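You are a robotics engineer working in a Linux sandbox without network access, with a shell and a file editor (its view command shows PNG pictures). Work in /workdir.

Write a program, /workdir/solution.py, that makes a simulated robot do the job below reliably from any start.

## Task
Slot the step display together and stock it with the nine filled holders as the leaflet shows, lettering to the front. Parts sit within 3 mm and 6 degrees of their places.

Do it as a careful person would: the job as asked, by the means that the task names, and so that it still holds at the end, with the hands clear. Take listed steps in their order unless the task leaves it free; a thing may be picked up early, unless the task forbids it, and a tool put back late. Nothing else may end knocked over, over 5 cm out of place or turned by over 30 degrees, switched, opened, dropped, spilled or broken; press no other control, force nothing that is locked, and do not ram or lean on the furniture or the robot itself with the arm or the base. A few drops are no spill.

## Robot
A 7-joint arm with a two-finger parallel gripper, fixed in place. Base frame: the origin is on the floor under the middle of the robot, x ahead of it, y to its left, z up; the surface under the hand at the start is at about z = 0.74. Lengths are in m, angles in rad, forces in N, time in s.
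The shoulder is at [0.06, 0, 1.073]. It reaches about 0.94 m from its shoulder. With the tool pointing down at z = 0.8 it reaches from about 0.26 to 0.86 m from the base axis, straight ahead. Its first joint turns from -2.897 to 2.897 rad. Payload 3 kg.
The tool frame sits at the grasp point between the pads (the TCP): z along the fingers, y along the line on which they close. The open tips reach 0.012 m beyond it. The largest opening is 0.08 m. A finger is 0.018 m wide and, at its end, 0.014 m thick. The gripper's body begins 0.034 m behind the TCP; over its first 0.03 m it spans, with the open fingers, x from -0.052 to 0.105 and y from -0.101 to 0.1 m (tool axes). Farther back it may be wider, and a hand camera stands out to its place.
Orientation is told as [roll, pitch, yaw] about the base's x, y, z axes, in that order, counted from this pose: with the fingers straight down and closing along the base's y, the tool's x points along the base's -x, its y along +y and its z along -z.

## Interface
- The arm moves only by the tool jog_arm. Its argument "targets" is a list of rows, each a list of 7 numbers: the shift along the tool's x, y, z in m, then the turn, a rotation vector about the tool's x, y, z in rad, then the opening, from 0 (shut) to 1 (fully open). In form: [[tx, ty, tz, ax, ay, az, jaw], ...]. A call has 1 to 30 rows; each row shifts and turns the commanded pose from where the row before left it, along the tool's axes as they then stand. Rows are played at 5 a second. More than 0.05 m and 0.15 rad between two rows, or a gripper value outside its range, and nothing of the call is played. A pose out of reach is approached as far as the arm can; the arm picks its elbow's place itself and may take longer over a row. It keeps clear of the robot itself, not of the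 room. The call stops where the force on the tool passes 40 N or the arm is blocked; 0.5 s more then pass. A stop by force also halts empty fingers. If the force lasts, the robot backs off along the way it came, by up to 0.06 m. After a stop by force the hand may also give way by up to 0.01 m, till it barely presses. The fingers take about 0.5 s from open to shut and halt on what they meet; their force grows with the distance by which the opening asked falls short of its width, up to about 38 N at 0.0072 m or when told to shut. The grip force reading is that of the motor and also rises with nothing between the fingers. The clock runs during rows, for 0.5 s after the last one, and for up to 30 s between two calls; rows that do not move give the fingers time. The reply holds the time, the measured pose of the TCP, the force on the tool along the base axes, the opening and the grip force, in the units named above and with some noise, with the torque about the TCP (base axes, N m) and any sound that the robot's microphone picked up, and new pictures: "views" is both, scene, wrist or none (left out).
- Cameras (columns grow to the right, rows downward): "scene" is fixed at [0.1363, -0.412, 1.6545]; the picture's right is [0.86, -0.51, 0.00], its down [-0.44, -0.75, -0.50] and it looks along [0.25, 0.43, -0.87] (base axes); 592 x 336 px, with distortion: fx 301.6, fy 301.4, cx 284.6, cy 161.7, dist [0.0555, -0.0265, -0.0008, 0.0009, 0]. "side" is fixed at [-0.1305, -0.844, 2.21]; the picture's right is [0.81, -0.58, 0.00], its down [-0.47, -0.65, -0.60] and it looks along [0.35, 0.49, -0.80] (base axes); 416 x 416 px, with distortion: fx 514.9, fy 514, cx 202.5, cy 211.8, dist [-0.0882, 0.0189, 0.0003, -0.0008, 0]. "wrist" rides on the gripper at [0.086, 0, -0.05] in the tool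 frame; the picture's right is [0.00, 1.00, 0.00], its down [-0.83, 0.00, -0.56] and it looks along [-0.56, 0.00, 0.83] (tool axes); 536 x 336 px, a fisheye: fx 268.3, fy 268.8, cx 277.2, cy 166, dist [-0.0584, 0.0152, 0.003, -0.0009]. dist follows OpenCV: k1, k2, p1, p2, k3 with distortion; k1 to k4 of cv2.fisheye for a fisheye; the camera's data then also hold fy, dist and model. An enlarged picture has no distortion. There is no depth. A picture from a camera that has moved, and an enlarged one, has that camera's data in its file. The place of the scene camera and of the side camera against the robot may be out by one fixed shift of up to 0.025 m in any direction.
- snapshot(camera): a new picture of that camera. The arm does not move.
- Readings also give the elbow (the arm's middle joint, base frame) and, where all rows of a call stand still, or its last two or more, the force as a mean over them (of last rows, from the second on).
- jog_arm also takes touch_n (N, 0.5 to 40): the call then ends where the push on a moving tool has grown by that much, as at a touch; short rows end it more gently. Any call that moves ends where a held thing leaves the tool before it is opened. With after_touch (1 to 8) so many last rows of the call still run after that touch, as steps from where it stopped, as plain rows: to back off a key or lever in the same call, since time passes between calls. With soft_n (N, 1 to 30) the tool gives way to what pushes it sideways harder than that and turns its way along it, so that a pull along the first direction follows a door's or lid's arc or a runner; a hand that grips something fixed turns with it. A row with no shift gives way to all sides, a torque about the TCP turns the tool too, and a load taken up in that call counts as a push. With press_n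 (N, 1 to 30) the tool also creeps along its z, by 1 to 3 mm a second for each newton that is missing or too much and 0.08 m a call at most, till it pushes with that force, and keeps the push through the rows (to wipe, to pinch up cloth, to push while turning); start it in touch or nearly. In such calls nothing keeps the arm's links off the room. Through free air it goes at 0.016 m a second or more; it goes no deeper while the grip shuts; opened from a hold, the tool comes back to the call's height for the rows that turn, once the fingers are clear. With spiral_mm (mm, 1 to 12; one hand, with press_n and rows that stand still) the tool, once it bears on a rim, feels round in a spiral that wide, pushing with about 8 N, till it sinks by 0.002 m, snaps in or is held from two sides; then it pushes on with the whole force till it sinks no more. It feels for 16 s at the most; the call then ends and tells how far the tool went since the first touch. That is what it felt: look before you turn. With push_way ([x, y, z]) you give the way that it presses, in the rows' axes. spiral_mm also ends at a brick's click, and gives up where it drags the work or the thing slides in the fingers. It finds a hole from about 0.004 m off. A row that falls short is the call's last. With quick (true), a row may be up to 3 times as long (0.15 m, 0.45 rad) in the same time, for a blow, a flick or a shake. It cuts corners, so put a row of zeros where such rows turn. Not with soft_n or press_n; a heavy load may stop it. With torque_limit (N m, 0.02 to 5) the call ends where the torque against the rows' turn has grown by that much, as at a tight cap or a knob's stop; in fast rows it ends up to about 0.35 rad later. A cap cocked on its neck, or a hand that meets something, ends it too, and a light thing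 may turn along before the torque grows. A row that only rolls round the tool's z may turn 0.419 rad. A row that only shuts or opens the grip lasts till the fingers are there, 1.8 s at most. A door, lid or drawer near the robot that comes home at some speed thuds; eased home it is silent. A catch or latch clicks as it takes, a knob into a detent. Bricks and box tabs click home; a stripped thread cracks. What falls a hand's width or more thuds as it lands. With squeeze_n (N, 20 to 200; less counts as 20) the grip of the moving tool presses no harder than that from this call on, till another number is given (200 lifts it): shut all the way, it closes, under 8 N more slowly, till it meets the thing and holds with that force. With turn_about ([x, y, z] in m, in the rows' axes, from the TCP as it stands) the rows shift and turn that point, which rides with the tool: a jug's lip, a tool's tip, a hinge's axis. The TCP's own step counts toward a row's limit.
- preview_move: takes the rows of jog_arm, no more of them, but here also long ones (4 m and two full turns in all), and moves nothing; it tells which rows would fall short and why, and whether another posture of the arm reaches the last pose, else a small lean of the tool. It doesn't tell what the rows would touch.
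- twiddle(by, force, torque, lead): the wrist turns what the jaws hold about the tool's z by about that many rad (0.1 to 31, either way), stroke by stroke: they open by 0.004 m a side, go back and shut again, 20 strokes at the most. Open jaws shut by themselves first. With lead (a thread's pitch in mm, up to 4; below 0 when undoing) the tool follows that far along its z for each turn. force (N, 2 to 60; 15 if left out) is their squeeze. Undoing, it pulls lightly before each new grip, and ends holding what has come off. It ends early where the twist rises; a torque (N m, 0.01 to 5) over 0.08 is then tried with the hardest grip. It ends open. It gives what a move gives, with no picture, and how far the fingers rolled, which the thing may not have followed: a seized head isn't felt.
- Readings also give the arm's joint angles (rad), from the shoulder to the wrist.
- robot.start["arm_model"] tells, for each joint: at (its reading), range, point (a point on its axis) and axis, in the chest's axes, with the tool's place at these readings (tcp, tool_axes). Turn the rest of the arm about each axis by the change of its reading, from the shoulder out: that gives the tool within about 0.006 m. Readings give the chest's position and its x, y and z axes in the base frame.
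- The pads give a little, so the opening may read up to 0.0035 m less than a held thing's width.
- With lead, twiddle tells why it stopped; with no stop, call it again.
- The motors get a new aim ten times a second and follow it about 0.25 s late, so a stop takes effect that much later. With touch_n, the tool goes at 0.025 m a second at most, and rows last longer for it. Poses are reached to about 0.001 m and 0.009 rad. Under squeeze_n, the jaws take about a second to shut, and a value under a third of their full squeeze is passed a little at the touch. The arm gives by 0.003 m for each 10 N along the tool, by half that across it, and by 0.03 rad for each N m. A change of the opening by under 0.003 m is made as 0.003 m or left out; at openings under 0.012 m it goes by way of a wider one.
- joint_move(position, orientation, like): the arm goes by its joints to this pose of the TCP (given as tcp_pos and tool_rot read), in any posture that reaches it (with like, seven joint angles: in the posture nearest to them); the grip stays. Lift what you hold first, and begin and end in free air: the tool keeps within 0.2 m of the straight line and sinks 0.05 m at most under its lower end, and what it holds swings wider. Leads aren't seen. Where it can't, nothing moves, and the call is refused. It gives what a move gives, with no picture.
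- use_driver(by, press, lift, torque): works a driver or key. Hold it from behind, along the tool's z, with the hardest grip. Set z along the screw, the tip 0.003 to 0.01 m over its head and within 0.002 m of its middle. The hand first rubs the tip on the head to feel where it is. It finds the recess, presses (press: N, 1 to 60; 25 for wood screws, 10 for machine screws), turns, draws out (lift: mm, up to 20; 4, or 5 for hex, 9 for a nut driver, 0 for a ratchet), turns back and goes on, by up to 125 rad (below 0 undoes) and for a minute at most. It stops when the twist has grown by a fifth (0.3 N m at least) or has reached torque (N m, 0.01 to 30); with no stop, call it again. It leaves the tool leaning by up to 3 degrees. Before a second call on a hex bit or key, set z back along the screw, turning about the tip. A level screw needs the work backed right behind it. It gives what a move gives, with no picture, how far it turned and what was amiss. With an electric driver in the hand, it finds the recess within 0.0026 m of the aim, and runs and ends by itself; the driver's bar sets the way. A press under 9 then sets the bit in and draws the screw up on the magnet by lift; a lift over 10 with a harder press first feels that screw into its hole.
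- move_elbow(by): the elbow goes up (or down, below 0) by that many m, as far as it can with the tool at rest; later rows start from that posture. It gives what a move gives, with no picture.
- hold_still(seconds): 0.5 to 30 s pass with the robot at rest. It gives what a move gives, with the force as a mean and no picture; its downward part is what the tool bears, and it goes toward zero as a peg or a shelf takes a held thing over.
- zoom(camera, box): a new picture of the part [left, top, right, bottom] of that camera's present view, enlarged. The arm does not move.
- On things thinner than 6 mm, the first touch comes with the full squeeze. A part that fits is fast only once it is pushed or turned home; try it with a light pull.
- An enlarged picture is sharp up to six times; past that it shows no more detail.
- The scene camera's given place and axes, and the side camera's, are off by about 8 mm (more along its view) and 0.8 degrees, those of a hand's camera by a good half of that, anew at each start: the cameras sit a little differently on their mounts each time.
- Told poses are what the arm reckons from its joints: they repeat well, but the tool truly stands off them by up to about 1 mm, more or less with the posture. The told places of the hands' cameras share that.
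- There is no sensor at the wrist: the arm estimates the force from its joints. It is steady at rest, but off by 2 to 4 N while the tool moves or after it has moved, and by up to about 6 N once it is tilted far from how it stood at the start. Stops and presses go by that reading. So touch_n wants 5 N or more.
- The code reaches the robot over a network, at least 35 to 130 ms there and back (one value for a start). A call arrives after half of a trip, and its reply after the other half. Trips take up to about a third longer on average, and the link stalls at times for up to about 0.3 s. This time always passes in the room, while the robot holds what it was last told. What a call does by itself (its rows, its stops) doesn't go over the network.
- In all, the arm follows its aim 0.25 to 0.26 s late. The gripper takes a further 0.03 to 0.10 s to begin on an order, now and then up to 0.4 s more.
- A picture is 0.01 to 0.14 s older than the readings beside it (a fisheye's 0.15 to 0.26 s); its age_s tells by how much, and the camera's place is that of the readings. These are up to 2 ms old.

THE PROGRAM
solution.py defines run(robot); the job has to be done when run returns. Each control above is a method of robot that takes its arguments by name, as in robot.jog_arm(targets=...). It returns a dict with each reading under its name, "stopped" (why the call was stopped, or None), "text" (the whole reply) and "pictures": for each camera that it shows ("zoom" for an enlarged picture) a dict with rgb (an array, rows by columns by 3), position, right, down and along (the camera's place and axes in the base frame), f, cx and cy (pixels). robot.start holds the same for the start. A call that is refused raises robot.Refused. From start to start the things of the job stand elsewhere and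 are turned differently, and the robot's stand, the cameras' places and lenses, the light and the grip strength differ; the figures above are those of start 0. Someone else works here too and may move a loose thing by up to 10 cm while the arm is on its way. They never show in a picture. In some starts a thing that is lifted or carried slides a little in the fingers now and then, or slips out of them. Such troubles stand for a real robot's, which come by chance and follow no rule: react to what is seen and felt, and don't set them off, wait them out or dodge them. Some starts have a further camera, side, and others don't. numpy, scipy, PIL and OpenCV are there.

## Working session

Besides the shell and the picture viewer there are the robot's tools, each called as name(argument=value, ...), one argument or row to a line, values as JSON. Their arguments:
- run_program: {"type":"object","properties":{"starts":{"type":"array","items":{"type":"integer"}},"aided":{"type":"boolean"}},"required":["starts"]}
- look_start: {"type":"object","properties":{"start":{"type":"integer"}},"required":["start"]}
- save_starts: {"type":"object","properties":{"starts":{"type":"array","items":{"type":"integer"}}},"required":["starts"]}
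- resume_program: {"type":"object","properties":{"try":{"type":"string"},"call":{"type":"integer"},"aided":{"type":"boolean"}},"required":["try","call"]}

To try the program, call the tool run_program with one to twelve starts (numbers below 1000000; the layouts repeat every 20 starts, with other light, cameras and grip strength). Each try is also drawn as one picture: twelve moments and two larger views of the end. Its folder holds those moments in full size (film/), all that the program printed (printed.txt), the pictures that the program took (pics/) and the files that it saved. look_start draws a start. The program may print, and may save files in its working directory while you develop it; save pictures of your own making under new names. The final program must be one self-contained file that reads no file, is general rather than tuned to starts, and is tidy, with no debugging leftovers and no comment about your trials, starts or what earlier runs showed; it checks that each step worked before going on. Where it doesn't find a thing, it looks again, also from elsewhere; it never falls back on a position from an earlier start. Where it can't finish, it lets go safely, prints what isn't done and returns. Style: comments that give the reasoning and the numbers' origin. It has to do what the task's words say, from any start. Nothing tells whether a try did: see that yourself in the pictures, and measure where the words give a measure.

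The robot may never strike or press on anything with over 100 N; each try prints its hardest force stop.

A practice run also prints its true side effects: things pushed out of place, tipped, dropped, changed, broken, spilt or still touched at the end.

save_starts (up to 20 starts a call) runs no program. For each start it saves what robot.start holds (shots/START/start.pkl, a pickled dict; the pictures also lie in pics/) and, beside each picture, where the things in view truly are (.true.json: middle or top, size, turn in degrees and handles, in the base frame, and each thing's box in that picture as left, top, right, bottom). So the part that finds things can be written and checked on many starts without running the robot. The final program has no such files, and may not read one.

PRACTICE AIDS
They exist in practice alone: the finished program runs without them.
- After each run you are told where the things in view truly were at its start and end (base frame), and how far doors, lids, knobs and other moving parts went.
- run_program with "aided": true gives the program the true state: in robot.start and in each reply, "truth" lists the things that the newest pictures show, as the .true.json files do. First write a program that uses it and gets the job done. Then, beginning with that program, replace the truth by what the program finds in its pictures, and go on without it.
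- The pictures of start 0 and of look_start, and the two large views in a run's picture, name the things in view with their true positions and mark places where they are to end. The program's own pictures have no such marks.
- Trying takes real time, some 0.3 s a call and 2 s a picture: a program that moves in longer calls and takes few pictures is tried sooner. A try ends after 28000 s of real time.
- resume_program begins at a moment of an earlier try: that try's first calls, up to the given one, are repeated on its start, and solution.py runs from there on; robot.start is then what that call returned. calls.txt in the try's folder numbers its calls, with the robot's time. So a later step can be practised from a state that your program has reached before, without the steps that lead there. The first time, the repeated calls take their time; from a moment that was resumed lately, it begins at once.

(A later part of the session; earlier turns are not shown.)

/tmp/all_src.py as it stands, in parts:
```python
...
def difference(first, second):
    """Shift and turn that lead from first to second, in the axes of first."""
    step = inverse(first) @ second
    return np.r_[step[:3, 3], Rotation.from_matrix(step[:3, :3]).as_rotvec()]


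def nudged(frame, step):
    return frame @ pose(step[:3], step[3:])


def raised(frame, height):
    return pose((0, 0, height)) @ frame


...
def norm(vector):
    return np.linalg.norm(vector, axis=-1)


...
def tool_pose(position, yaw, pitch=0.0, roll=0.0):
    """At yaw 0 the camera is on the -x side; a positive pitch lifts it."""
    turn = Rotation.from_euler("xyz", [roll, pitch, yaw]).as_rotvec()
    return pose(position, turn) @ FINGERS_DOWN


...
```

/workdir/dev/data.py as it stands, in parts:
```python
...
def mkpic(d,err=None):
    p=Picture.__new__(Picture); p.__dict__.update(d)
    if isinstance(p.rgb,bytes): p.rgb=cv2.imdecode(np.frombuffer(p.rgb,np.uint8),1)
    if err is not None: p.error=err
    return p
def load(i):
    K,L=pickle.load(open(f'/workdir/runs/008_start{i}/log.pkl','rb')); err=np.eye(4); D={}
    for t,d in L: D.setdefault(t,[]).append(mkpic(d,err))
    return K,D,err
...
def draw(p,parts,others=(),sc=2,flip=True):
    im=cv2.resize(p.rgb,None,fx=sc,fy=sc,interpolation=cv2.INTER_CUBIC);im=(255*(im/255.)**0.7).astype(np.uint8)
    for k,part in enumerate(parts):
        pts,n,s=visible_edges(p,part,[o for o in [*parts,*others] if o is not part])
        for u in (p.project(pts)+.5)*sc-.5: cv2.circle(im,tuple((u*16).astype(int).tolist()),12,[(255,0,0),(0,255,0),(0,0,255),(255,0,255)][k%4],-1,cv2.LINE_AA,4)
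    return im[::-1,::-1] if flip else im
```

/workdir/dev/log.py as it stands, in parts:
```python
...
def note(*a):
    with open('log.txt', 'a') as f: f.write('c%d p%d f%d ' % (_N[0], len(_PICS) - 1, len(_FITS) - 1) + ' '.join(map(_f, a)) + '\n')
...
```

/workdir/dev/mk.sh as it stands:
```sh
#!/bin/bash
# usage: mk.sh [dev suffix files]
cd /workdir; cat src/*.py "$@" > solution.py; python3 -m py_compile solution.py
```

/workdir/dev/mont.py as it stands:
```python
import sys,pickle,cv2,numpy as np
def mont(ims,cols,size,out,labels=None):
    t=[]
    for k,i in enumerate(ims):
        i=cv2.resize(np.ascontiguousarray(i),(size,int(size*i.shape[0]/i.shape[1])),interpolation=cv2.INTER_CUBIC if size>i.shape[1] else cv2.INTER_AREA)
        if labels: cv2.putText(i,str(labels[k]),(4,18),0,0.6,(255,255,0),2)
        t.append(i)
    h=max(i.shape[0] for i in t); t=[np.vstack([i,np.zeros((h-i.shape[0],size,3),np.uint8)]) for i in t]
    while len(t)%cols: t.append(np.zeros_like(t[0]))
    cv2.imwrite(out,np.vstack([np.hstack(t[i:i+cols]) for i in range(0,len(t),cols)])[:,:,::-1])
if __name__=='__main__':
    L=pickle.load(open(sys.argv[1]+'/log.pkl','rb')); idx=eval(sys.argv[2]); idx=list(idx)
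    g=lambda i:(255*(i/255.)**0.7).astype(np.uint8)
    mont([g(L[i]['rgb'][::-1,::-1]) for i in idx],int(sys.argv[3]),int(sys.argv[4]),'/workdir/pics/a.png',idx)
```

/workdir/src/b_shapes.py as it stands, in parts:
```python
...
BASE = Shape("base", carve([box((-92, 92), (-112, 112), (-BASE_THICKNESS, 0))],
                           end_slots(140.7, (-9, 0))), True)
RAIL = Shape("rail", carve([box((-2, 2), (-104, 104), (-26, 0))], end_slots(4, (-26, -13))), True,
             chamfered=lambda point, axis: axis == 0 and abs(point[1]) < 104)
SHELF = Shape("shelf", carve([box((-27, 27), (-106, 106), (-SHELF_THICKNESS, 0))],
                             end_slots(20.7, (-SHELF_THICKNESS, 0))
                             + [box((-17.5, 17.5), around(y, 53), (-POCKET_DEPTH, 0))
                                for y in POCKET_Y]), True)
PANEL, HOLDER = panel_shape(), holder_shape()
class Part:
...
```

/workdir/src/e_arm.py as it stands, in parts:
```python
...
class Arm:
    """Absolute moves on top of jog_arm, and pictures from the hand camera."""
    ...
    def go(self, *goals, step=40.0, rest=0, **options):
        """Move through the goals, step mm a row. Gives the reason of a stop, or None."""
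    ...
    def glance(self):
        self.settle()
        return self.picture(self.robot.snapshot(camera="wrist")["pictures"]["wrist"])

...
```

```bash
cd /workdir && grep -v "align\|found" runs/009_start0/log.txt | cut -c1-170; grep align runs/009_start0/log.txt | head -20
```

```text
c2 p0 f-1 mat [360.00 808.00] 0.60
c4 p1 f-1 mat [336.00 792.00] 0.39
c28 p13 f27 calib [0.89 0.95 0.96 0.93 0.84 0.96] [-4.59 -0.37 5.81 7.47 -2.05 10.01] 0.09 0.45
c28 p13 f53 == right side panel 52.60
c31 p14 f54  pick 0.74 [-0.43 0.09 0.06 -1.98 3.23 -1.65]
c35 p14 f54  down None [0.81 0.46 -0.43 2.64 -2.32 0.33] [0.00 0.90 1.40]
c36 p14 f54  shut 5.60 38.20 [-0.10 0.90 1.50]
c37 p14 f54  lift None 5.60 [-1.90 1.00 -0.60]
c39 p15 f55   grip 0.78 [0.37 -0.53 -0.16 -3.34 -4.87 2.06]
c39 p15 f56   seat base 0.87 [-0.70 -0.23 -0.02 -0.49 0.10 7.97]
c39 p15 f57   seat base 0.87 [-0.70 -0.23 -0.02 -0.49 0.10 7.97]
c45 p15 f58 !! jog_arm None stopped in row 8: the force on the tool changed by as much as was asked; the commanded pose now lies on the row's line, as far along as the to
c45 p15 f58  insert 0 stopped in row 8: the force on the tool changed by as much as was asked; the commanded pose now lies on the row's line, as far along as the tool got
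c47 p16 f59   grip 0.78 [0.12 -0.02 -0.25 -1.07 7.70 0.38]
c47 p16 f60   seat base 0.85 [-0.30 0.19 0.11 -0.19 -0.09 -0.51]
c47 p16 f61   seat base 0.85 [-0.30 0.19 0.11 -0.19 -0.09 -0.51]
c53 p16 f62 !! jog_arm None stopped in row 10: the force on the tool changed by as much as was asked; the commanded pose now lies on the row's line, as far along as the t
c53 p16 f62  insert 0.45 stopped in row 10: the force on the tool changed by as much as was asked; the commanded pose now lies on the row's line, as far along as the tool
c56 p17 f63  placed 0.68 [0.68 -0.21 0.77 1.40 -0.68 1.29]
c56 p17 f63 == left side panel 119.80
c58 p18 f64  pick 0.74 [-0.25 0.30 0.04 -3.28 2.18 -3.56]
c62 p18 f64  down None [0.70 -0.06 0.24 1.14 2.86 -1.10] [-0.50 0.00 1.00]
c63 p18 f64  shut 5.60 38.40 [-0.70 0.00 1.10]
c64 p18 f64  lift None 5.60 [1.10 -0.40 0.50]
c66 p19 f65   grip 0.75 [-0.00 -0.10 -0.23 0.38 -2.10 2.89]
c66 p19 f66   seat base 0.80 [0.12 0.44 -0.48 -1.22 0.08 -1.95]
c66 p19 f67   seat base 0.80 [0.12 0.44 -0.48 -1.22 0.08 -1.95]
c72 p19 f68 !! jog_arm None stopped in row 4: the force on the tool changed by as much as was asked; the commanded pose now lies on the row's line, as far along as the to
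c72 p19 f68  insert 0 stopped in row 4: the force on the tool changed by as much as was asked; the commanded pose now lies on the row's line, as far along as the tool got
c74 p20 f69   grip 0.71 [0.12 -0.02 -0.22 -0.59 -4.23 -0.16]
c74 p20 f70   seat base 0.88 [-0.53 0.07 0.35 0.48 0.02 -0.39]
c74 p20 f71   seat base 0.88 [-0.53 0.07 0.35 0.48 0.02 -0.39]
c80 p20 f72 !! jog_arm None stopped in row 9: the force on the tool changed by as much as was asked; the commanded pose now lies on the row's line, as far along as the to
c80 p20 f72  insert 0.45 stopped in row 9: the force on the tool changed by as much as was asked; the commanded pose now lies on the row's line, as far along as the tool 
c83 p21 f73  placed 0.72 [0.68 0.36 0.43 -0.89 2.87 0.97]
c83 p21 f73 == front rail 165.50
c85 p22 f74  pick 0.70 [-0.16 0.20 -0.10 3.98 -3.07 -3.13]
c92 p22 f74  down None [-0.41 0.59 0.16 -8.72 2.01 1.77] [-0.80 0.30 -0.10]
c93 p22 f74  shut 3.50 38.00 [-1.70 -0.30 0.10]
c94 p22 f74  lift None 3.50 [-1.70 0.20 0.00]
c96 p23 f75   grip 0.80 [-0.09 -0.26 1.13 4.98 -2.52 1.77]
c96 p23 f76   seat base 0.73 [0.04 -0.44 0.04 1.27 -0.29 -0.59]
c96 p23 f77   seat side panel 0.27 [1.40 0.62 0.05 0.02 0.01 -0.27]
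c96 p23 f78   seat side panel 0.85 [0.31 -0.55 0.24 0.02 0.24 0.49]
c102 p23 f79 !! jog_arm None stopped in row 14: the force on the tool changed by as much as was asked; the commanded pose now lies on the row's line, as far along as the 
c102 p23 f79  insert 0 stopped in row 14: the force on the tool changed by as much as was asked; the commanded pose now lies on the row's line, as far along as the tool g
c104 p24 f80   grip 0.79 [-0.02 0.01 0.42 2.72 -4.03 1.09]
c104 p24 f81   seat base 0.84 [-0.12 -0.17 0.01 0.46 -0.19 -0.46]
c104 p24 f82   seat side panel 0.00 [-0.58 0.23 0.02 0.01 0.06 -0.12]
c104 p24 f83   seat side panel 0.83 [0.14 -0.17 0.13 -0.01 0.15 -0.65]
c110 p24 f84 !! jog_arm None stopped in row 21: the force on the tool changed by as much as was asked; the commanded pose now lies on the row's line, as far along as the 
c110 p24 f84  insert 0.45 stopped in row 21: the force on the tool changed by as much as was asked; the commanded pose now lies on the row's line, as far along as the too
c113 p25 f85  placed 0.70 [0.30 1.03 2.56 23.83 18.72 -1.37]
c113 p25 f85 == middle rail 219.40
c115 p26 f86  pick 0.88 [0.19 0.39 -0.02 1.94 31.56 -3.11]
c118 p26 f86  down None [0.10 0.13 -0.49 -3.76 2.32 -3.12] [-1.60 0.50 0.60]
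c119 p26 f86  shut 3.50 37.90 [-2.30 0.20 0.20]
c120 p26 f86  lift None 3.50 [0.20 0.70 -0.90]
c122 p27 f87   grip 0.82 [0.05 0.08 0.63 2.45 5.70 3.35]
c122 p27 f88   seat base 0.85 [0.10 -0.20 -0.03 0.10 -0.07 -2.16]
c122 p27 f89   seat side panel 0.63 [0.07 0.66 0.11 -0.02 0.18 -1.05]
c122 p27 f90   seat side panel 0.87 [0.06 -0.06 0.30 0.29 0.21 -4.29]
c128 p27 f91 !! jog_arm None stopped in row 21: the force on the tool changed by as much as was asked; the commanded pose now lies on the row's line, as far along as the 
c128 p27 f91  insert 0 stopped in row 21: the force on the tool changed by as much as was asked; the commanded pose now lies on the row's line, as far along as the tool g
c131 p28 f92  placed 0.73 [0.40 0.65 2.49 22.12 22.66 0.42]
c131 p28 f92 == back rail 249.30
c133 p29 f93  pick 0.92 [-0.02 0.09 0.06 0.91 26.80 -2.92]
c137 p29 f93  down None [0.08 0.48 -0.39 7.15 -1.23 -2.43] [-0.40 0.80 -0.90]
c138 p29 f93  shut 3.50 37.60 [-0.90 1.40 -0.80]
c139 p29 f93  lift None 3.50 [-0.10 0.20 -0.10]
c141 p30 f94   grip 0.86 [0.04 -0.21 1.20 0.32 13.61 5.25]
c141 p30 f95   seat base 0.87 [0.08 -0.09 0.23 0.39 0.27 -1.51]
c141 p30 f96   seat side panel 0.67 [-0.04 0.45 0.54 -0.16 0.00 1.40]
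c141 p30 f97   seat side panel 0.81 [0.04 0.07 0.49 0.26 0.15 -3.92]
c147 p30 f98  insert 0 None -1.07 [0.49 0.30 -0.98 -2.85 -11.57 -1.21] [-1.50 -1.40 2.50] [0.08 0.21 0.08]
c150 p31 f99  placed 0.64 [0.17 0.23 0.81 12.58 25.38 -2.61]
c150 p31 f99 == back shelf 281.90
c152 p32 f100  pick 0.88 [0.32 0.40 -0.63 -2.83 2.30 -2.91]
c157 p32 f100  down None [-0.51 0.39 0.02 -0.76 0.61 -4.89] [-1.00 -0.30 0.50]
c158 p32 f100  shut 62.10 38.00 [-0.90 -0.50 1.20]
c159 p32 f100  lift None 62.10 [0.00 -0.60 -1.10]
c161 p33 f101   grip 0.77 [0.16 -0.38 0.31 0.65 6.20 1.27]
c161 p33 f102   seat base 0.86 [0.15 0.15 0.41 0.08 -0.21 -1.83]
c161 p33 f103   seat side panel 0.66 [-0.03 0.59 0.10 0.25 -0.49 -2.63]
c161 p33 f104   seat side panel 0.74 [0.01 0.30 0.01 -0.28 -0.28 -3.23]
c167 p33 f105  insert 0 None -0.04 [0.22 -0.84 -0.04 0.49 -0.64 -0.52] [-0.20 0.10 1.40] [0.19 0.01 -0.08]
c170 p34 f106  placed 0.81 [0.07 0.40 -0.22 0.57 2.82 2.36]
c170 p34 f106 == middle shelf 317.10
c172 p35 f107  pick 0.89 [0.20 -0.04 -0.35 -2.53 -1.74 -2.14]
c176 p35 f107  down None [-0.42 0.05 0.18 -5.00 4.75 -1.37] [-1.10 0.30 0.20]
c177 p35 f107  shut 62.10 38.10 [-0.20 -0.10 0.30]
c178 p35 f107  lift None 62.10 [-1.20 -0.90 -0.10]
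c180 p36 f108   grip 0.78 [0.41 -0.31 0.34 0.15 5.13 0.04]
c180 p36 f109   seat base 0.78 [-0.00 -0.06 0.31 0.02 0.06 -0.36]
c180 p36 f110   seat side panel 0.70 [0.09 0.08 0.29 0.12 0.60 -0.67]
c180 p36 f111   seat side panel 0.73 [0.32 -0.00 0.05 -0.05 -0.15 -0.82]
c186 p36 f112  insert 0 None -0.05 [0.32 -0.42 -0.06 -0.24 2.86 -3.15] [-1.60 0.60 3.90] [-0.02 0.02 -0.12]
c189 p37 f113  placed 0.70 [2.34 3.64 -2.86 2.23 -16.50 0.23]
c189 p37 f113 == front shelf 349.00
c191 p38 f114  pick 0.89 [0.04 0.08 -0.02 -1.43 -0.97 -1.55]
c198 p38 f114  down None [0.66 -0.39 -0.00 0.38 3.61 5.80] [0.30 1.00 0.40]
c199 p38 f114  shut 62.10 38.30 [-0.80 0.70 2.60]
c200 p38 f114  lift None 62.10 [0.00 1.00 -0.70]
c202 p39 f115   grip 0.80 [0.03 -0.31 0.56 -2.01 3.91 1.09]
c202 p39 f116   seat base 0.74 [-0.14 -0.17 0.12 0.00 -0.58 -0.63]
c202 p39 f117   seat side panel 0.62 [0.27 0.69 -0.06 -0.01 -0.05 0.13]
c202 p39 f118   seat side panel 0.65 [0.41 0.04 0.01 0.03 -0.02 -0.31]
c208 p39 f119 !! jog_arm None stopped in row 10: the force on the tool changed by as much as was asked; the commanded pose now lies on the row's line, as far along as the
c208 p39 f119  insert 0 stopped in row 10: the force on the tool changed by as much as was asked; the commanded pose now lies on the row's line, as far along as the tool 
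c211 p40 f120  placed 0.79 [0.90 -0.03 0.07 -0.04 2.21 0.92]
c211 p40 f120 == yellow holder (back left) 385.60
c213 p41 f121  pick 0.75 [0.41 0.62 0.62 3.51 -6.10 0.75]
c220 p41 f121  down None [-0.24 -0.36 0.02 1.17 -0.35 -3.74] [-0.30 -0.20 0.30]
c221 p41 f121  shut 0.80 37.40 [-0.30 -0.10 0.10]
c222 p41 f121  lift None 0.80 [-0.90 -0.30 -0.90]
c224 p42 f122   grip 0.67 [0.30 0.53 -0.39 5.04 -1.50 3.60]
c224 p42 f123   seat base 0.78 [0.03 0.34 0.01 0.02 -0.02 -0.34]
c224 p42 f124   seat shelf 0.87 [0.10 -0.11 0.27 0.38 -0.05 -3.99]
c230 p42 f125  insert 0 None 0.47 [-0.61 0.12 0.47 -3.10 -0.14 -1.15] [-1.00 -0.90 2.50] [0.09 0.11 0.12]
c233 p43 f126  placed 0.73 [0.01 -0.20 0.09 4.17 -5.76 -1.66]
c233 p43 f126 == yellow holder (back centre) 422.70
c235 p44 f127  pick 0.73 [0.74 0.62 0.22 2.30 -4.48 0.25]
c240 p44 f127  down None [0.17 -0.09 0.09 1.22 -3.86 6.53] [1.50 -1.50 -1.60]
c241 p44 f127  shut 0.80 38.20 [1.40 -1.40 -1.50]
c242 p44 f127  lift None 0.80 [-0.40 -1.70 -0.90]
c244 p45 f128   grip 0.70 [0.28 0.36 -0.15 4.56 -1.20 -3.64]
c244 p45 f129   seat base 0.82 [0.20 0.15 0.01 0.02 -0.01 -0.91]
c244 p45 f130   seat shelf 0.84 [0.39 0.02 0.32 0.48 -0.15 -3.04]
c250 p45 f131  insert 0 None 0.52 [-0.12 0.14 0.52 2.77 1.14 -0.94] [-0.50 0.10 3.60] [-0.04 -0.06 -0.15]
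c253 p46 f132  placed 0.72 [-0.46 0.02 0.23 -1.44 -4.36 0.50]
c253 p46 f132 == yellow holder (back right) 457.00
c255 p47 f133  pick 0.77 [0.16 0.21 0.08 2.46 0.49 10.70]
c262 p47 f133  down None [0.09 0.85 -0.37 -5.08 -0.28 4.30] [-0.10 -1.10 -0.80]
c263 p47 f133  shut 0.80 37.90 [-0.60 -1.00 -0.60]
c264 p47 f133  lift None 0.80 [-0.40 0.50 -1.60]
c266 p48 f134   grip 0.65 [0.30 -0.57 -0.27 11.16 -0.78 -1.27]
c266 p48 f135   seat base 0.67 [0.04 0.20 0.18 0.11 -0.15 -1.08]
c266 p48 f136   seat shelf 0.65 [0.44 -0.05 0.27 -0.19 0.09 -2.76]
c272 p48 f137  insert 0 None 0.16 [-0.04 -0.23 0.16 -2.26 -0.42 -0.64] [-0.80 0.10 4.10] [0.13 0.03 -0.08]
c275 p49 f138  placed 0.75 [-0.18 0.00 0.20 -0.03 -3.99 2.28]
c275 p49 f138 == blue holder (middle left) 494.90
c277 p50 f139  pick 0.72 [0.95 0.20 0.94 7.01 -3.49 -3.72]
c284 p50 f139  down None [0.36 -0.41 -0.29 -5.24 -1.29 3.03] [0.00 0.10 0.40]
c285 p50 f139  shut 0.80 37.60 [0.00 -0.10 0.70]
c286 p50 f139  lift None 0.80 [-0.60 -0.80 -0.50]
c288 p51 f140   grip 0.60 [0.54 0.18 -0.68 4.40 -2.10 -6.28]
c288 p51 f141   seat base 0.00 [-2.00 -2.00 0.00 0.00 0.00 -0.00]
c288 p51 f142   seat shelf 0.77 [-0.01 0.33 0.14 0.23 -0.04 -2.13]
c294 p51 f143 !! jog_arm None stopped in row 5: the force on the tool changed by as much as was asked; the commanded pose now lies on the row's line, as far along as the 
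c294 p51 f143  insert 0 stopped in row 5: the force on the tool changed by as much as was asked; the commanded pose now lies on the row's line, as far along as the tool g
c296 p52 f144   grip 0.61 [-0.07 0.30 0.02 4.47 -0.05 0.05]
c296 p52 f145   seat base 0.00 [-2.00 -2.00 0.00 0.00 0.00 -0.00]
c296 p52 f146   seat shelf 0.83 [0.18 0.32 -0.05 0.16 -0.10 -0.16]
c302 p52 f147 !! jog_arm None stopped in row 5: the force on the tool changed by as much as was asked; the commanded pose now lies on the row's line, as far along as the 
c302 p52 f147  insert 0.45 stopped in row 5: the force on the tool changed by as much as was asked; the commanded pose now lies on the row's line, as far along as the too
c304 p53 f148   grip 0.63 [-0.08 0.23 0.01 2.42 0.49 1.24]
c304 p53 f149   seat base 0.00 [-2.00 -2.00 0.00 0.00 0.00 -0.00]
c304 p53 f150   seat shelf 0.83 [0.18 0.62 0.06 0.34 -0.12 -0.07]
c308 p53 f151 !! jog_arm None stopped in row 5: the force on the tool changed by as much as was asked; the commanded pose now lies on the row's line, as far along as the 
c308 p53 f151  insert -0.45 stopped in row 5: the force on the tool changed by as much as was asked; the commanded pose now lies on the row's line, as far along as the to
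c310 p54 f152   grip 0.65 [-0.06 0.09 0.06 1.22 0.64 0.85]
c310 p54 f153   seat base 0.00 [-2.00 -2.00 0.00 0.00 0.00 -0.00]
c310 p54 f154   seat shelf 0.83 [0.00 0.18 0.06 0.35 -0.13 -0.40]
c316 p54 f155 !! jog_arm None stopped in row 5: the force on the tool changed by as much as was asked; the commanded pose now lies on the row's line, as far along as the 
c316 p54 f155  insert 0.90 stopped in row 5: the force on the tool changed by as much as was asked; the commanded pose now lies on the row's line, as far along as the too
c318 p55 f156   grip 0.65 [0.06 0.04 -0.03 0.69 -0.85 -0.08]
c318 p55 f157   seat base 0.00 [-2.00 -2.00 0.00 0.00 0.00 -0.00]
c318 p55 f158   seat shelf 0.82 [0.06 0.21 0.06 0.33 -0.14 0.30]
c324 p55 f159 !! jog_arm None stopped in row 5: the force on the tool changed by as much as was asked; the commanded pose now lies on the row's line, as far along as the 
c324 p55 f159  insert -0.90 stopped in row 5: the force on the tool changed by as much as was asked; the commanded pose now lies on the row's line, as far along as the to
c325 p55 f159 real time 857.26
c33 p14 f54    align [-0.52 0.97 -0.33 0.79 3.68 -0.65]
c34 p14 f54    align [0.15 0.06 -0.13 0.79 3.68 -0.65]
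c40 p15 f58    align [0.00 0.54 -0.43 -4.18 2.37 3.55]
c41 p15 f58    align [-0.08 0.34 0.06 1.81 -4.64 3.55]
c42 p15 f58    align [-0.38 0.14 0.12 -1.62 2.35 -6.33]
c43 p15 f58    align [0.18 -0.66 -0.81 1.81 -2.64 3.55]
c44 p15 f58    align [-0.50 0.44 0.20 -1.09 1.36 -3.36]
c48 p16 f62    align [-1.09 0.11 -0.97 2.41 12.03 0.80]
c49 p16 f62    align [0.22 -0.39 -0.18 -1.60 2.03 0.79]
c50 p16 f62    align [0.01 0.11 0.49 -1.60 2.03 0.79]
c51 p16 f62    align [-0.28 -0.09 -0.26 2.40 -5.97 0.78]
c52 p16 f62    align [0.66 0.61 0.18 -1.60 2.03 0.79]
c60 p18 f64    align [-0.55 -0.15 0.46 1.14 2.86 -1.10]
c61 p18 f64    align [-0.04 -0.05 0.44 1.14 2.86 -1.10]
c67 p19 f68    align [0.39 0.20 -0.37 2.17 3.78 -4.54]
c68 p19 f68    align [-0.31 -0.29 0.23 -2.17 -6.23 4.34]
c69 p19 f68    align [-0.46 0.00 -0.09 1.00 5.77 3.37]
c70 p19 f68    align [0.33 0.30 0.03 -0.81 -6.22 -4.55]
c71 p19 f68    align [0.73 -0.29 0.08 0.44 1.77 0.40]
c75 p20 f72    align [-0.29 -0.57 0.66 -0.31 6.22 0.56]
```

View /workdir/runs/009_start0/film.png

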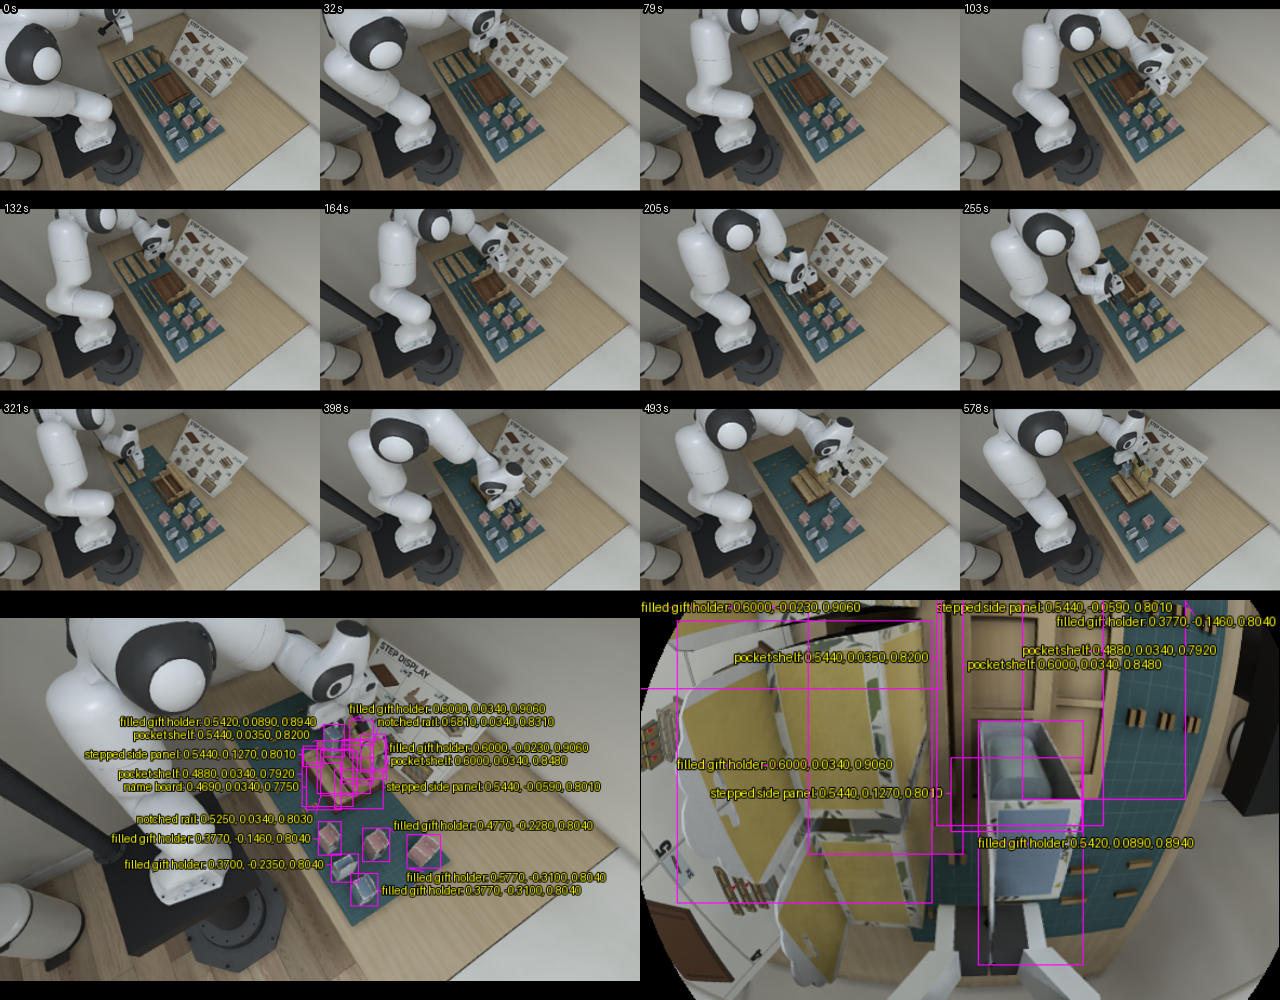

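```bash
cd /workdir; grep " insert\|==" runs/009_start0/log.txt | sed 's/: the force on.*tool got//' | head -32; grep '!!' runs/009_start0/log.txt | head -1; ls runs/009_start0 runs/009_start0/pics | head -20; sed -n 38,56p runs/009_start0/calls.txt | cut -c1-200
cat > dev/rep.py <<'E'
from data import *
SH={s.name:s for s in (BASE,RAIL,SHELF,PANEL,HOLDER)}
class Run:
    def __init__(s,d):
        d=glob.glob(f'/workdir/runs/{d}')[0]; s.P,s.F,s.T=pickle.load(open(d+'/log.pkl','rb'))[:3]
    def pic(s,i): return mkpic(s.P[i])
    def fit(s,i):
        f=s.F[i]; return Part(SH[f['shape']],f['start']),[s.pic(k) for k in f['pics']],[Part(SH[n],p) for n,p in f['others']],f['span'],f['spread'],f['pivot']
    def show(s,*fs,sc=2,k=0):
        parts=[Part(SH[s.F[i]['shape']],s.F[i]['pose']) for i in fs]; _,pics,others,*_=s.fit(fs[0])
        others=[o for o in others if not any(o.shape is p.shape and norm(o.middle-p.middle)<10 for p in parts)]
        return draw(pics[k],parts,others,sc=sc)
    def raw(s,i): return (255*(s.pic(i).rgb[::-1,::-1]/255.)**.7).astype(np.uint8)
E
cd dev; python3 -c "
from rep import *
r=Run('009*')
mont([r.show(54),r.show(55,56),r.show(65,66),r.show(86),r.show(87,88,89,90),r.show(92),r.show(101,102,103,104),r.show(113),r.show(140,142)],3,660,'/workdir/pics/a.png')"
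```

```text
c28 p13 f53 == right side panel 52.60
c45 p15 f58  insert 0 stopped in row 8 4.77 [-0.36 0.35 4.78 0.93 -8.64 -3.36] [-0.60 -0.90 0.30] [0.25 0.01 -0.11]
c53 p16 f62  insert 0.45 stopped in row 10 0.69 [0.38 0.41 0.75 -1.60 2.03 0.79] [-1.50 0.30 0.50] [0.21 -0.03 -0.02]
c56 p17 f63 == left side panel 119.80
c72 p19 f68  insert 0 stopped in row 4 7.68 [-0.81 -0.10 7.64 0.44 0.77 0.39] [-3.10 -0.80 0.30] [0.26 0.04 0.03]
c80 p20 f72  insert 0.45 stopped in row 9 0.50 [0.43 -0.47 0.57 -7.32 3.23 0.54] [-2.20 -0.80 1.70] [0.13 -0.07 -0.08]
c83 p21 f73 == front rail 165.50
c102 p23 f79  insert 0 stopped in row 14 12.18 [-2.62 -0.18 11.90 0.78 4.32 7.93] [-1.40 -0.30 0.70] [0.07 0.01 -0.11]
c110 p24 f84  insert 0.45 stopped in row 21 -0.73 [0.61 -0.37 -0.59 -7.39 3.96 0.95] [0.60 -1.50 2.00] [0.24 0.25 -0.07]
c113 p25 f85 == middle rail 219.40
c128 p27 f91  insert 0 stopped in row 21 0.40 [0.56 0.28 0.56 -1.31 -2.47 2.97] [-1.20 -0.40 2.10] [0.43 0.11 -0.22]
c131 p28 f92 == back rail 249.30
c147 p30 f98  insert 0 None -1.07 [0.49 0.30 -0.98 -2.85 -11.57 -1.21] [-1.50 -1.40 2.50] [0.08 0.21 0.08]
c150 p31 f99 == back shelf 281.90
c167 p33 f105  insert 0 None -0.04 [0.22 -0.84 -0.04 0.49 -0.64 -0.52] [-0.20 0.10 1.40] [0.19 0.01 -0.08]
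c170 p34 f106 == middle shelf 317.10
c186 p36 f112  insert 0 None -0.05 [0.32 -0.42 -0.06 -0.24 2.86 -3.15] [-1.60 0.60 3.90] [-0.02 0.02 -0.12]
c189 p37 f113 == front shelf 349.00
c208 p39 f119  insert 0 stopped in row 10 0.19 [0.65 -0.03 0.18 0.51 -1.34 0.64] [-2.30 0.20 1.50] [0.02 0.01 -0.11]
c211 p40 f120 == yellow holder (back left) 385.60
c230 p42 f125  insert 0 None 0.47 [-0.61 0.12 0.47 -3.10 -0.14 -1.15] [-1.00 -0.90 2.50] [0.09 0.11 0.12]
c233 p43 f126 == yellow holder (back centre) 422.70
c250 p45 f131  insert 0 None 0.52 [-0.12 0.14 0.52 2.77 1.14 -0.94] [-0.50 0.10 3.60] [-0.04 -0.06 -0.15]
c253 p46 f132 == yellow holder (back right) 457.00
c272 p48 f137  insert 0 None 0.16 [-0.04 -0.23 0.16 -2.26 -0.42 -0.64] [-0.80 0.10 4.10] [0.13 0.03 -0.08]
c275 p49 f138 == blue holder (middle left) 494.90
c294 p51 f143  insert 0 stopped in row 5 5.33 [-0.28 0.03 5.33 4.41 6.91 0.22] [-0.60 -0.70 1.50] [0.26 0.11 -0.10]
c302 p52 f147  insert 0.45 stopped in row 5 5.34 [-0.10 0.42 5.34 -3.95 -2.86 -0.36] [-0.20 -0.60 2.10] [0.10 0.13 0.02]
c308 p53 f151  insert -0.45 stopped in row 5 5.39 [0.11 0.18 5.39 -1.47 -1.04 -0.25] [-1.40 -0.50 1.20] [0.01 -0.03 -0.01]
c316 p54 f155  insert 0.90 stopped in row 5 4.95 [-0.03 0.35 4.95 -1.25 -1.81 -0.88] [-1.00 0.30 0.50] [0.13 0.09 0.03]
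c324 p55 f159  insert -0.90 stopped in row 5 5.48 [0.10 0.62 5.49 1.87 2.45 -0.55] [-0.70 -0.50 0.80] [0.12 0.01 -0.08]
c45 p15 f58 !! jog_arm None stopped in row 8: the force on the tool changed by as much as was asked; the commanded pose now lies on the row's line, as far along as the tool got
runs/009_start0:
calls.txt
film
film.png
log.pkl
log.txt
pics
printed.txt
solution.py

runs/009_start0/pics:
000_scene.json
000_scene.png
000_side.json
000_side.png
000_wrist.json
000_wrist.png
002_wrist.json
002_wrist.png
004_wrist.json
38 92.3 s jog_arm
39 92.4 s zoom
40 94.7 s jog_arm
41 96.5 s jog_arm
42 98.0 s jog_arm
43 99.5 s jog_arm
44 101.3 s jog_arm
45 103.4 s jog_arm
46 105.0 s jog_arm
47 105.0 s zoom
48 107.3 s jog_arm
49 109.0 s jog_arm
50 110.8 s jog_arm
51 112.3 s jog_arm
52 114.0 s jog_arm
53 116.5 s jog_arm
54 118.0 s jog_arm
55 119.8 s jog_arm
56 119.8 s zoom
```

View /workdir/pics/a.png

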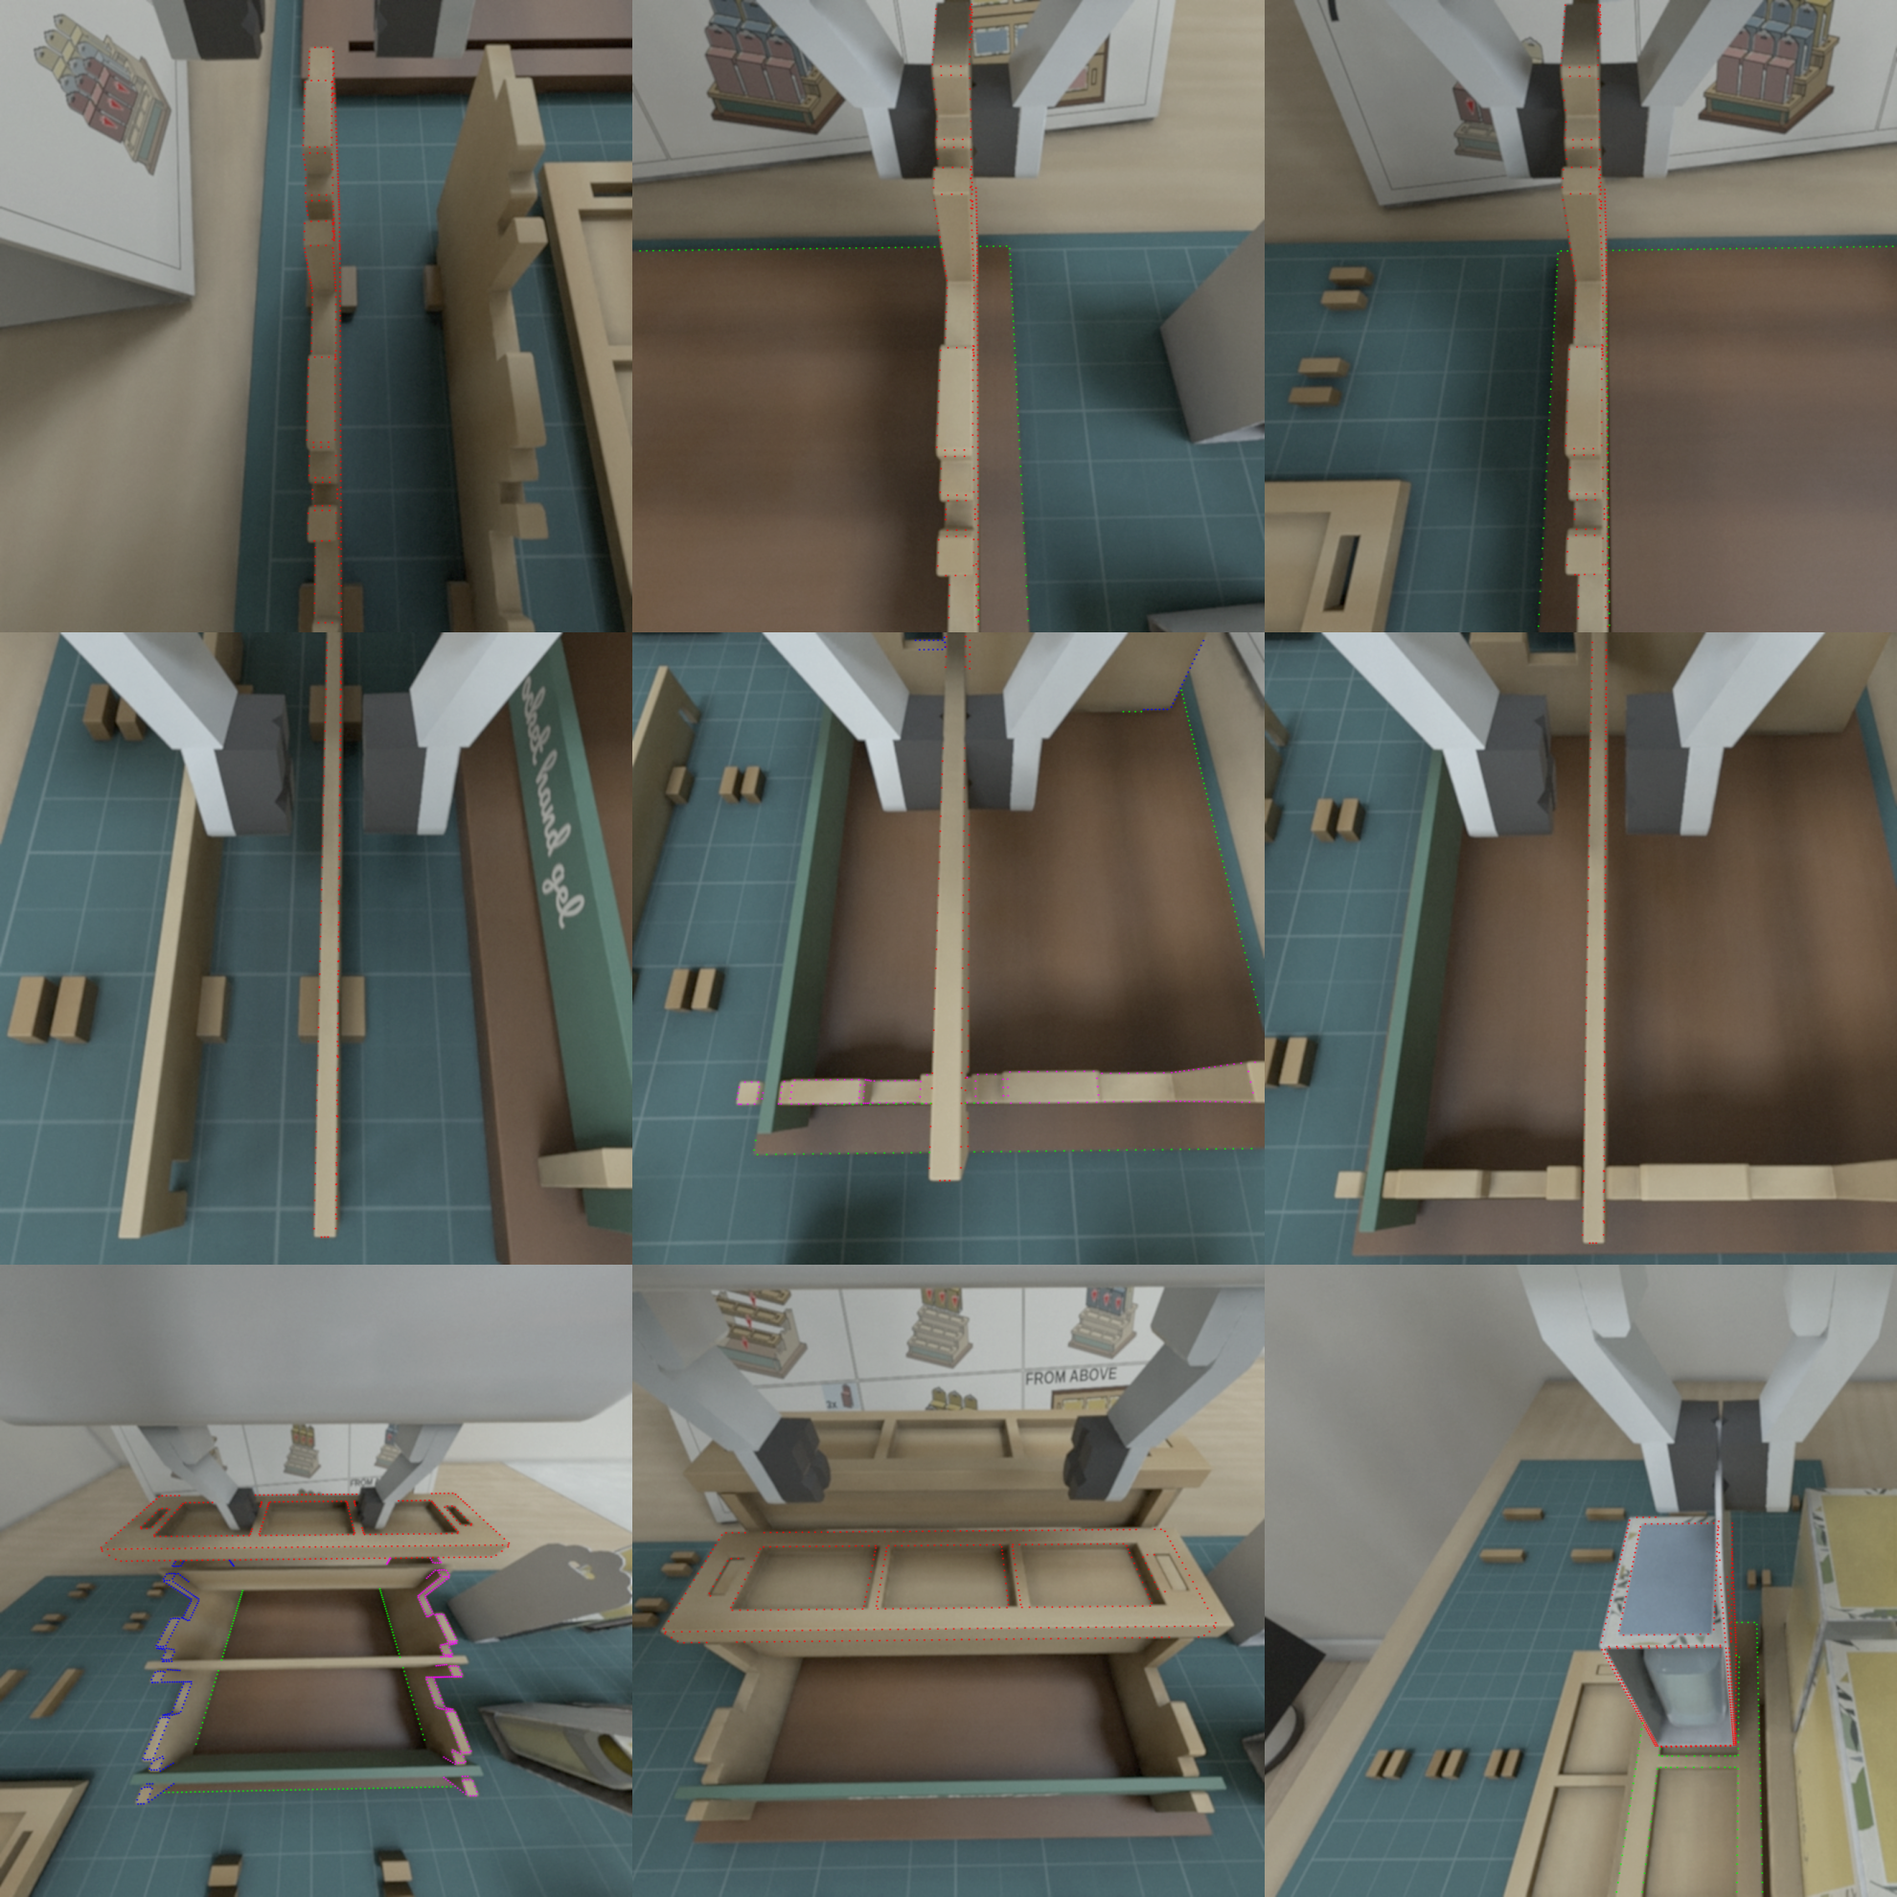

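```bash
cd /workdir && cat > dev/fine.py <<'E'
def run(robot):
    arm=Arm(robot); G=tool_pose((600,-60,1000),0,0.15)
    def rec(tag,c): note(tag,c,difference(G,arm.tool)*U,(np.array(arm.reply['joint angles'])-q0)*1000)
    arm.go(G,rest=3); arm.glance(); q0=np.array(arm.reply['joint angles']); rec('start',0)
    for k in range(5): arm.reply=robot.hold_still(seconds=1.0); rec('hold',k)
    def cyc(tag,c,v):
        a=nudged(G,np.array(v)/U); arm.go(raised(a,3),a,step=3,rest=3); rec(tag,c)
    for k in range(4): cyc('same',k,[0]*6)
    ramp=list(range(1,9))+list(range(7,-1,-1))
    for k in ramp: cyc('yaw',1.5*k,[0,0,0,0,0,1.5*k])
    for k in ramp: cyc('pitch',1.5*k,[0,0,0,0,1.5*k,0])
    for k in ramp: cyc('y',.15*k,[0,.15*k,0,0,0,0])
    for k in range(1,12): arm.go(raised(G,-1.5*k),step=1.5); rec('down',1.5*k)
E
dev/mk.sh dev/log.py dev/fine.py
```

```text
(no output)
```

run_program(
  starts=[0],
  aided=true,
)

```text
start 0: the program ran to its end; ended at 104 s after 72 calls; force stops 0; side effects: none; picture: runs/010_start0/film.png
truly, at the start (base frame, m): stepped side panel middle [0.577, 0.296, 0.797], turned -180.0 degrees; stepped side panel middle [0.622, 0.296, 0.797], turned -180.0 degrees; name board middle [0.342, 0.034, 0.759], turned -90.0 degrees; pocket shelf middle [0.35, 0.302, 0.758], turned -90.0 degrees; filled gift holder middle [0.477, -0.228, 0.804], turned -92.0 degrees; filled gift holder middle [0.377, -0.146, 0.804], turned -85.0 degrees; filled gift holder middle [0.577, -0.31, 0.804], turned -78.0 degrees; notched rail middle [0.378, 0.034, 0.759], turned -90.0 degrees; pocket shelf middle [0.43, 0.302, 0.758], turned -90.0 degrees; filled gift holder middle [0.377, -0.31, 0.804], turned -96.0 degrees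; filled gift holder middle [0.574, -0.163, 0.804], turned 3.0 degrees; filled gift holder middle [0.37, -0.235, 0.804], turned 178.0 degrees; notched rail middle [0.414, 0.034, 0.759], turned -90.0 degrees; pocket shelf middle [0.51, 0.302, 0.758], turned -90.0 degrees; filled gift holder middle [0.477, -0.31, 0.804], turned -100.0 degrees; filled gift holder middle [0.577, -0.228, 0.804], turned -93.0 degrees
truly, at the end (base frame, m): stepped side panel middle [0.577, 0.296, 0.797], turned -180.0 degrees; stepped side panel middle [0.622, 0.296, 0.797], turned -180.0 degrees; name board middle [0.342, 0.034, 0.759], turned -90.0 degrees; pocket shelf middle [0.35, 0.302, 0.758], turned -90.0 degrees; filled gift holder middle [0.477, -0.228, 0.804], turned -92.0 degrees; filled gift holder middle [0.377, -0.146, 0.804], turned -85.0 degrees; filled gift holder middle [0.577, -0.31, 0.804], turned -78.0 degrees; notched rail middle [0.378, 0.034, 0.759], turned -90.0 degrees; pocket shelf middle [0.43, 0.302, 0.758], turned -90.0 degrees; filled gift holder middle [0.377, -0.31, 0.804], turned -96.0 degrees; filled gift holder middle [0.574, -0.163, 0.804], turned 3.0 degrees; filled gift holder middle [0.37, -0.235, 0.804], turned 178.0 degrees; notched rail middle [0.414, 0.034, 0.759], turned -90.0 degrees; pocket shelf middle [0.51, 0.302, 0.758], turned -90.0 degrees; filled gift holder middle [0.477, -0.31, 0.804], turned -100.0 degrees; filled gift holder middle [0.577, -0.228, 0.804], turned -93.0 degrees
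```

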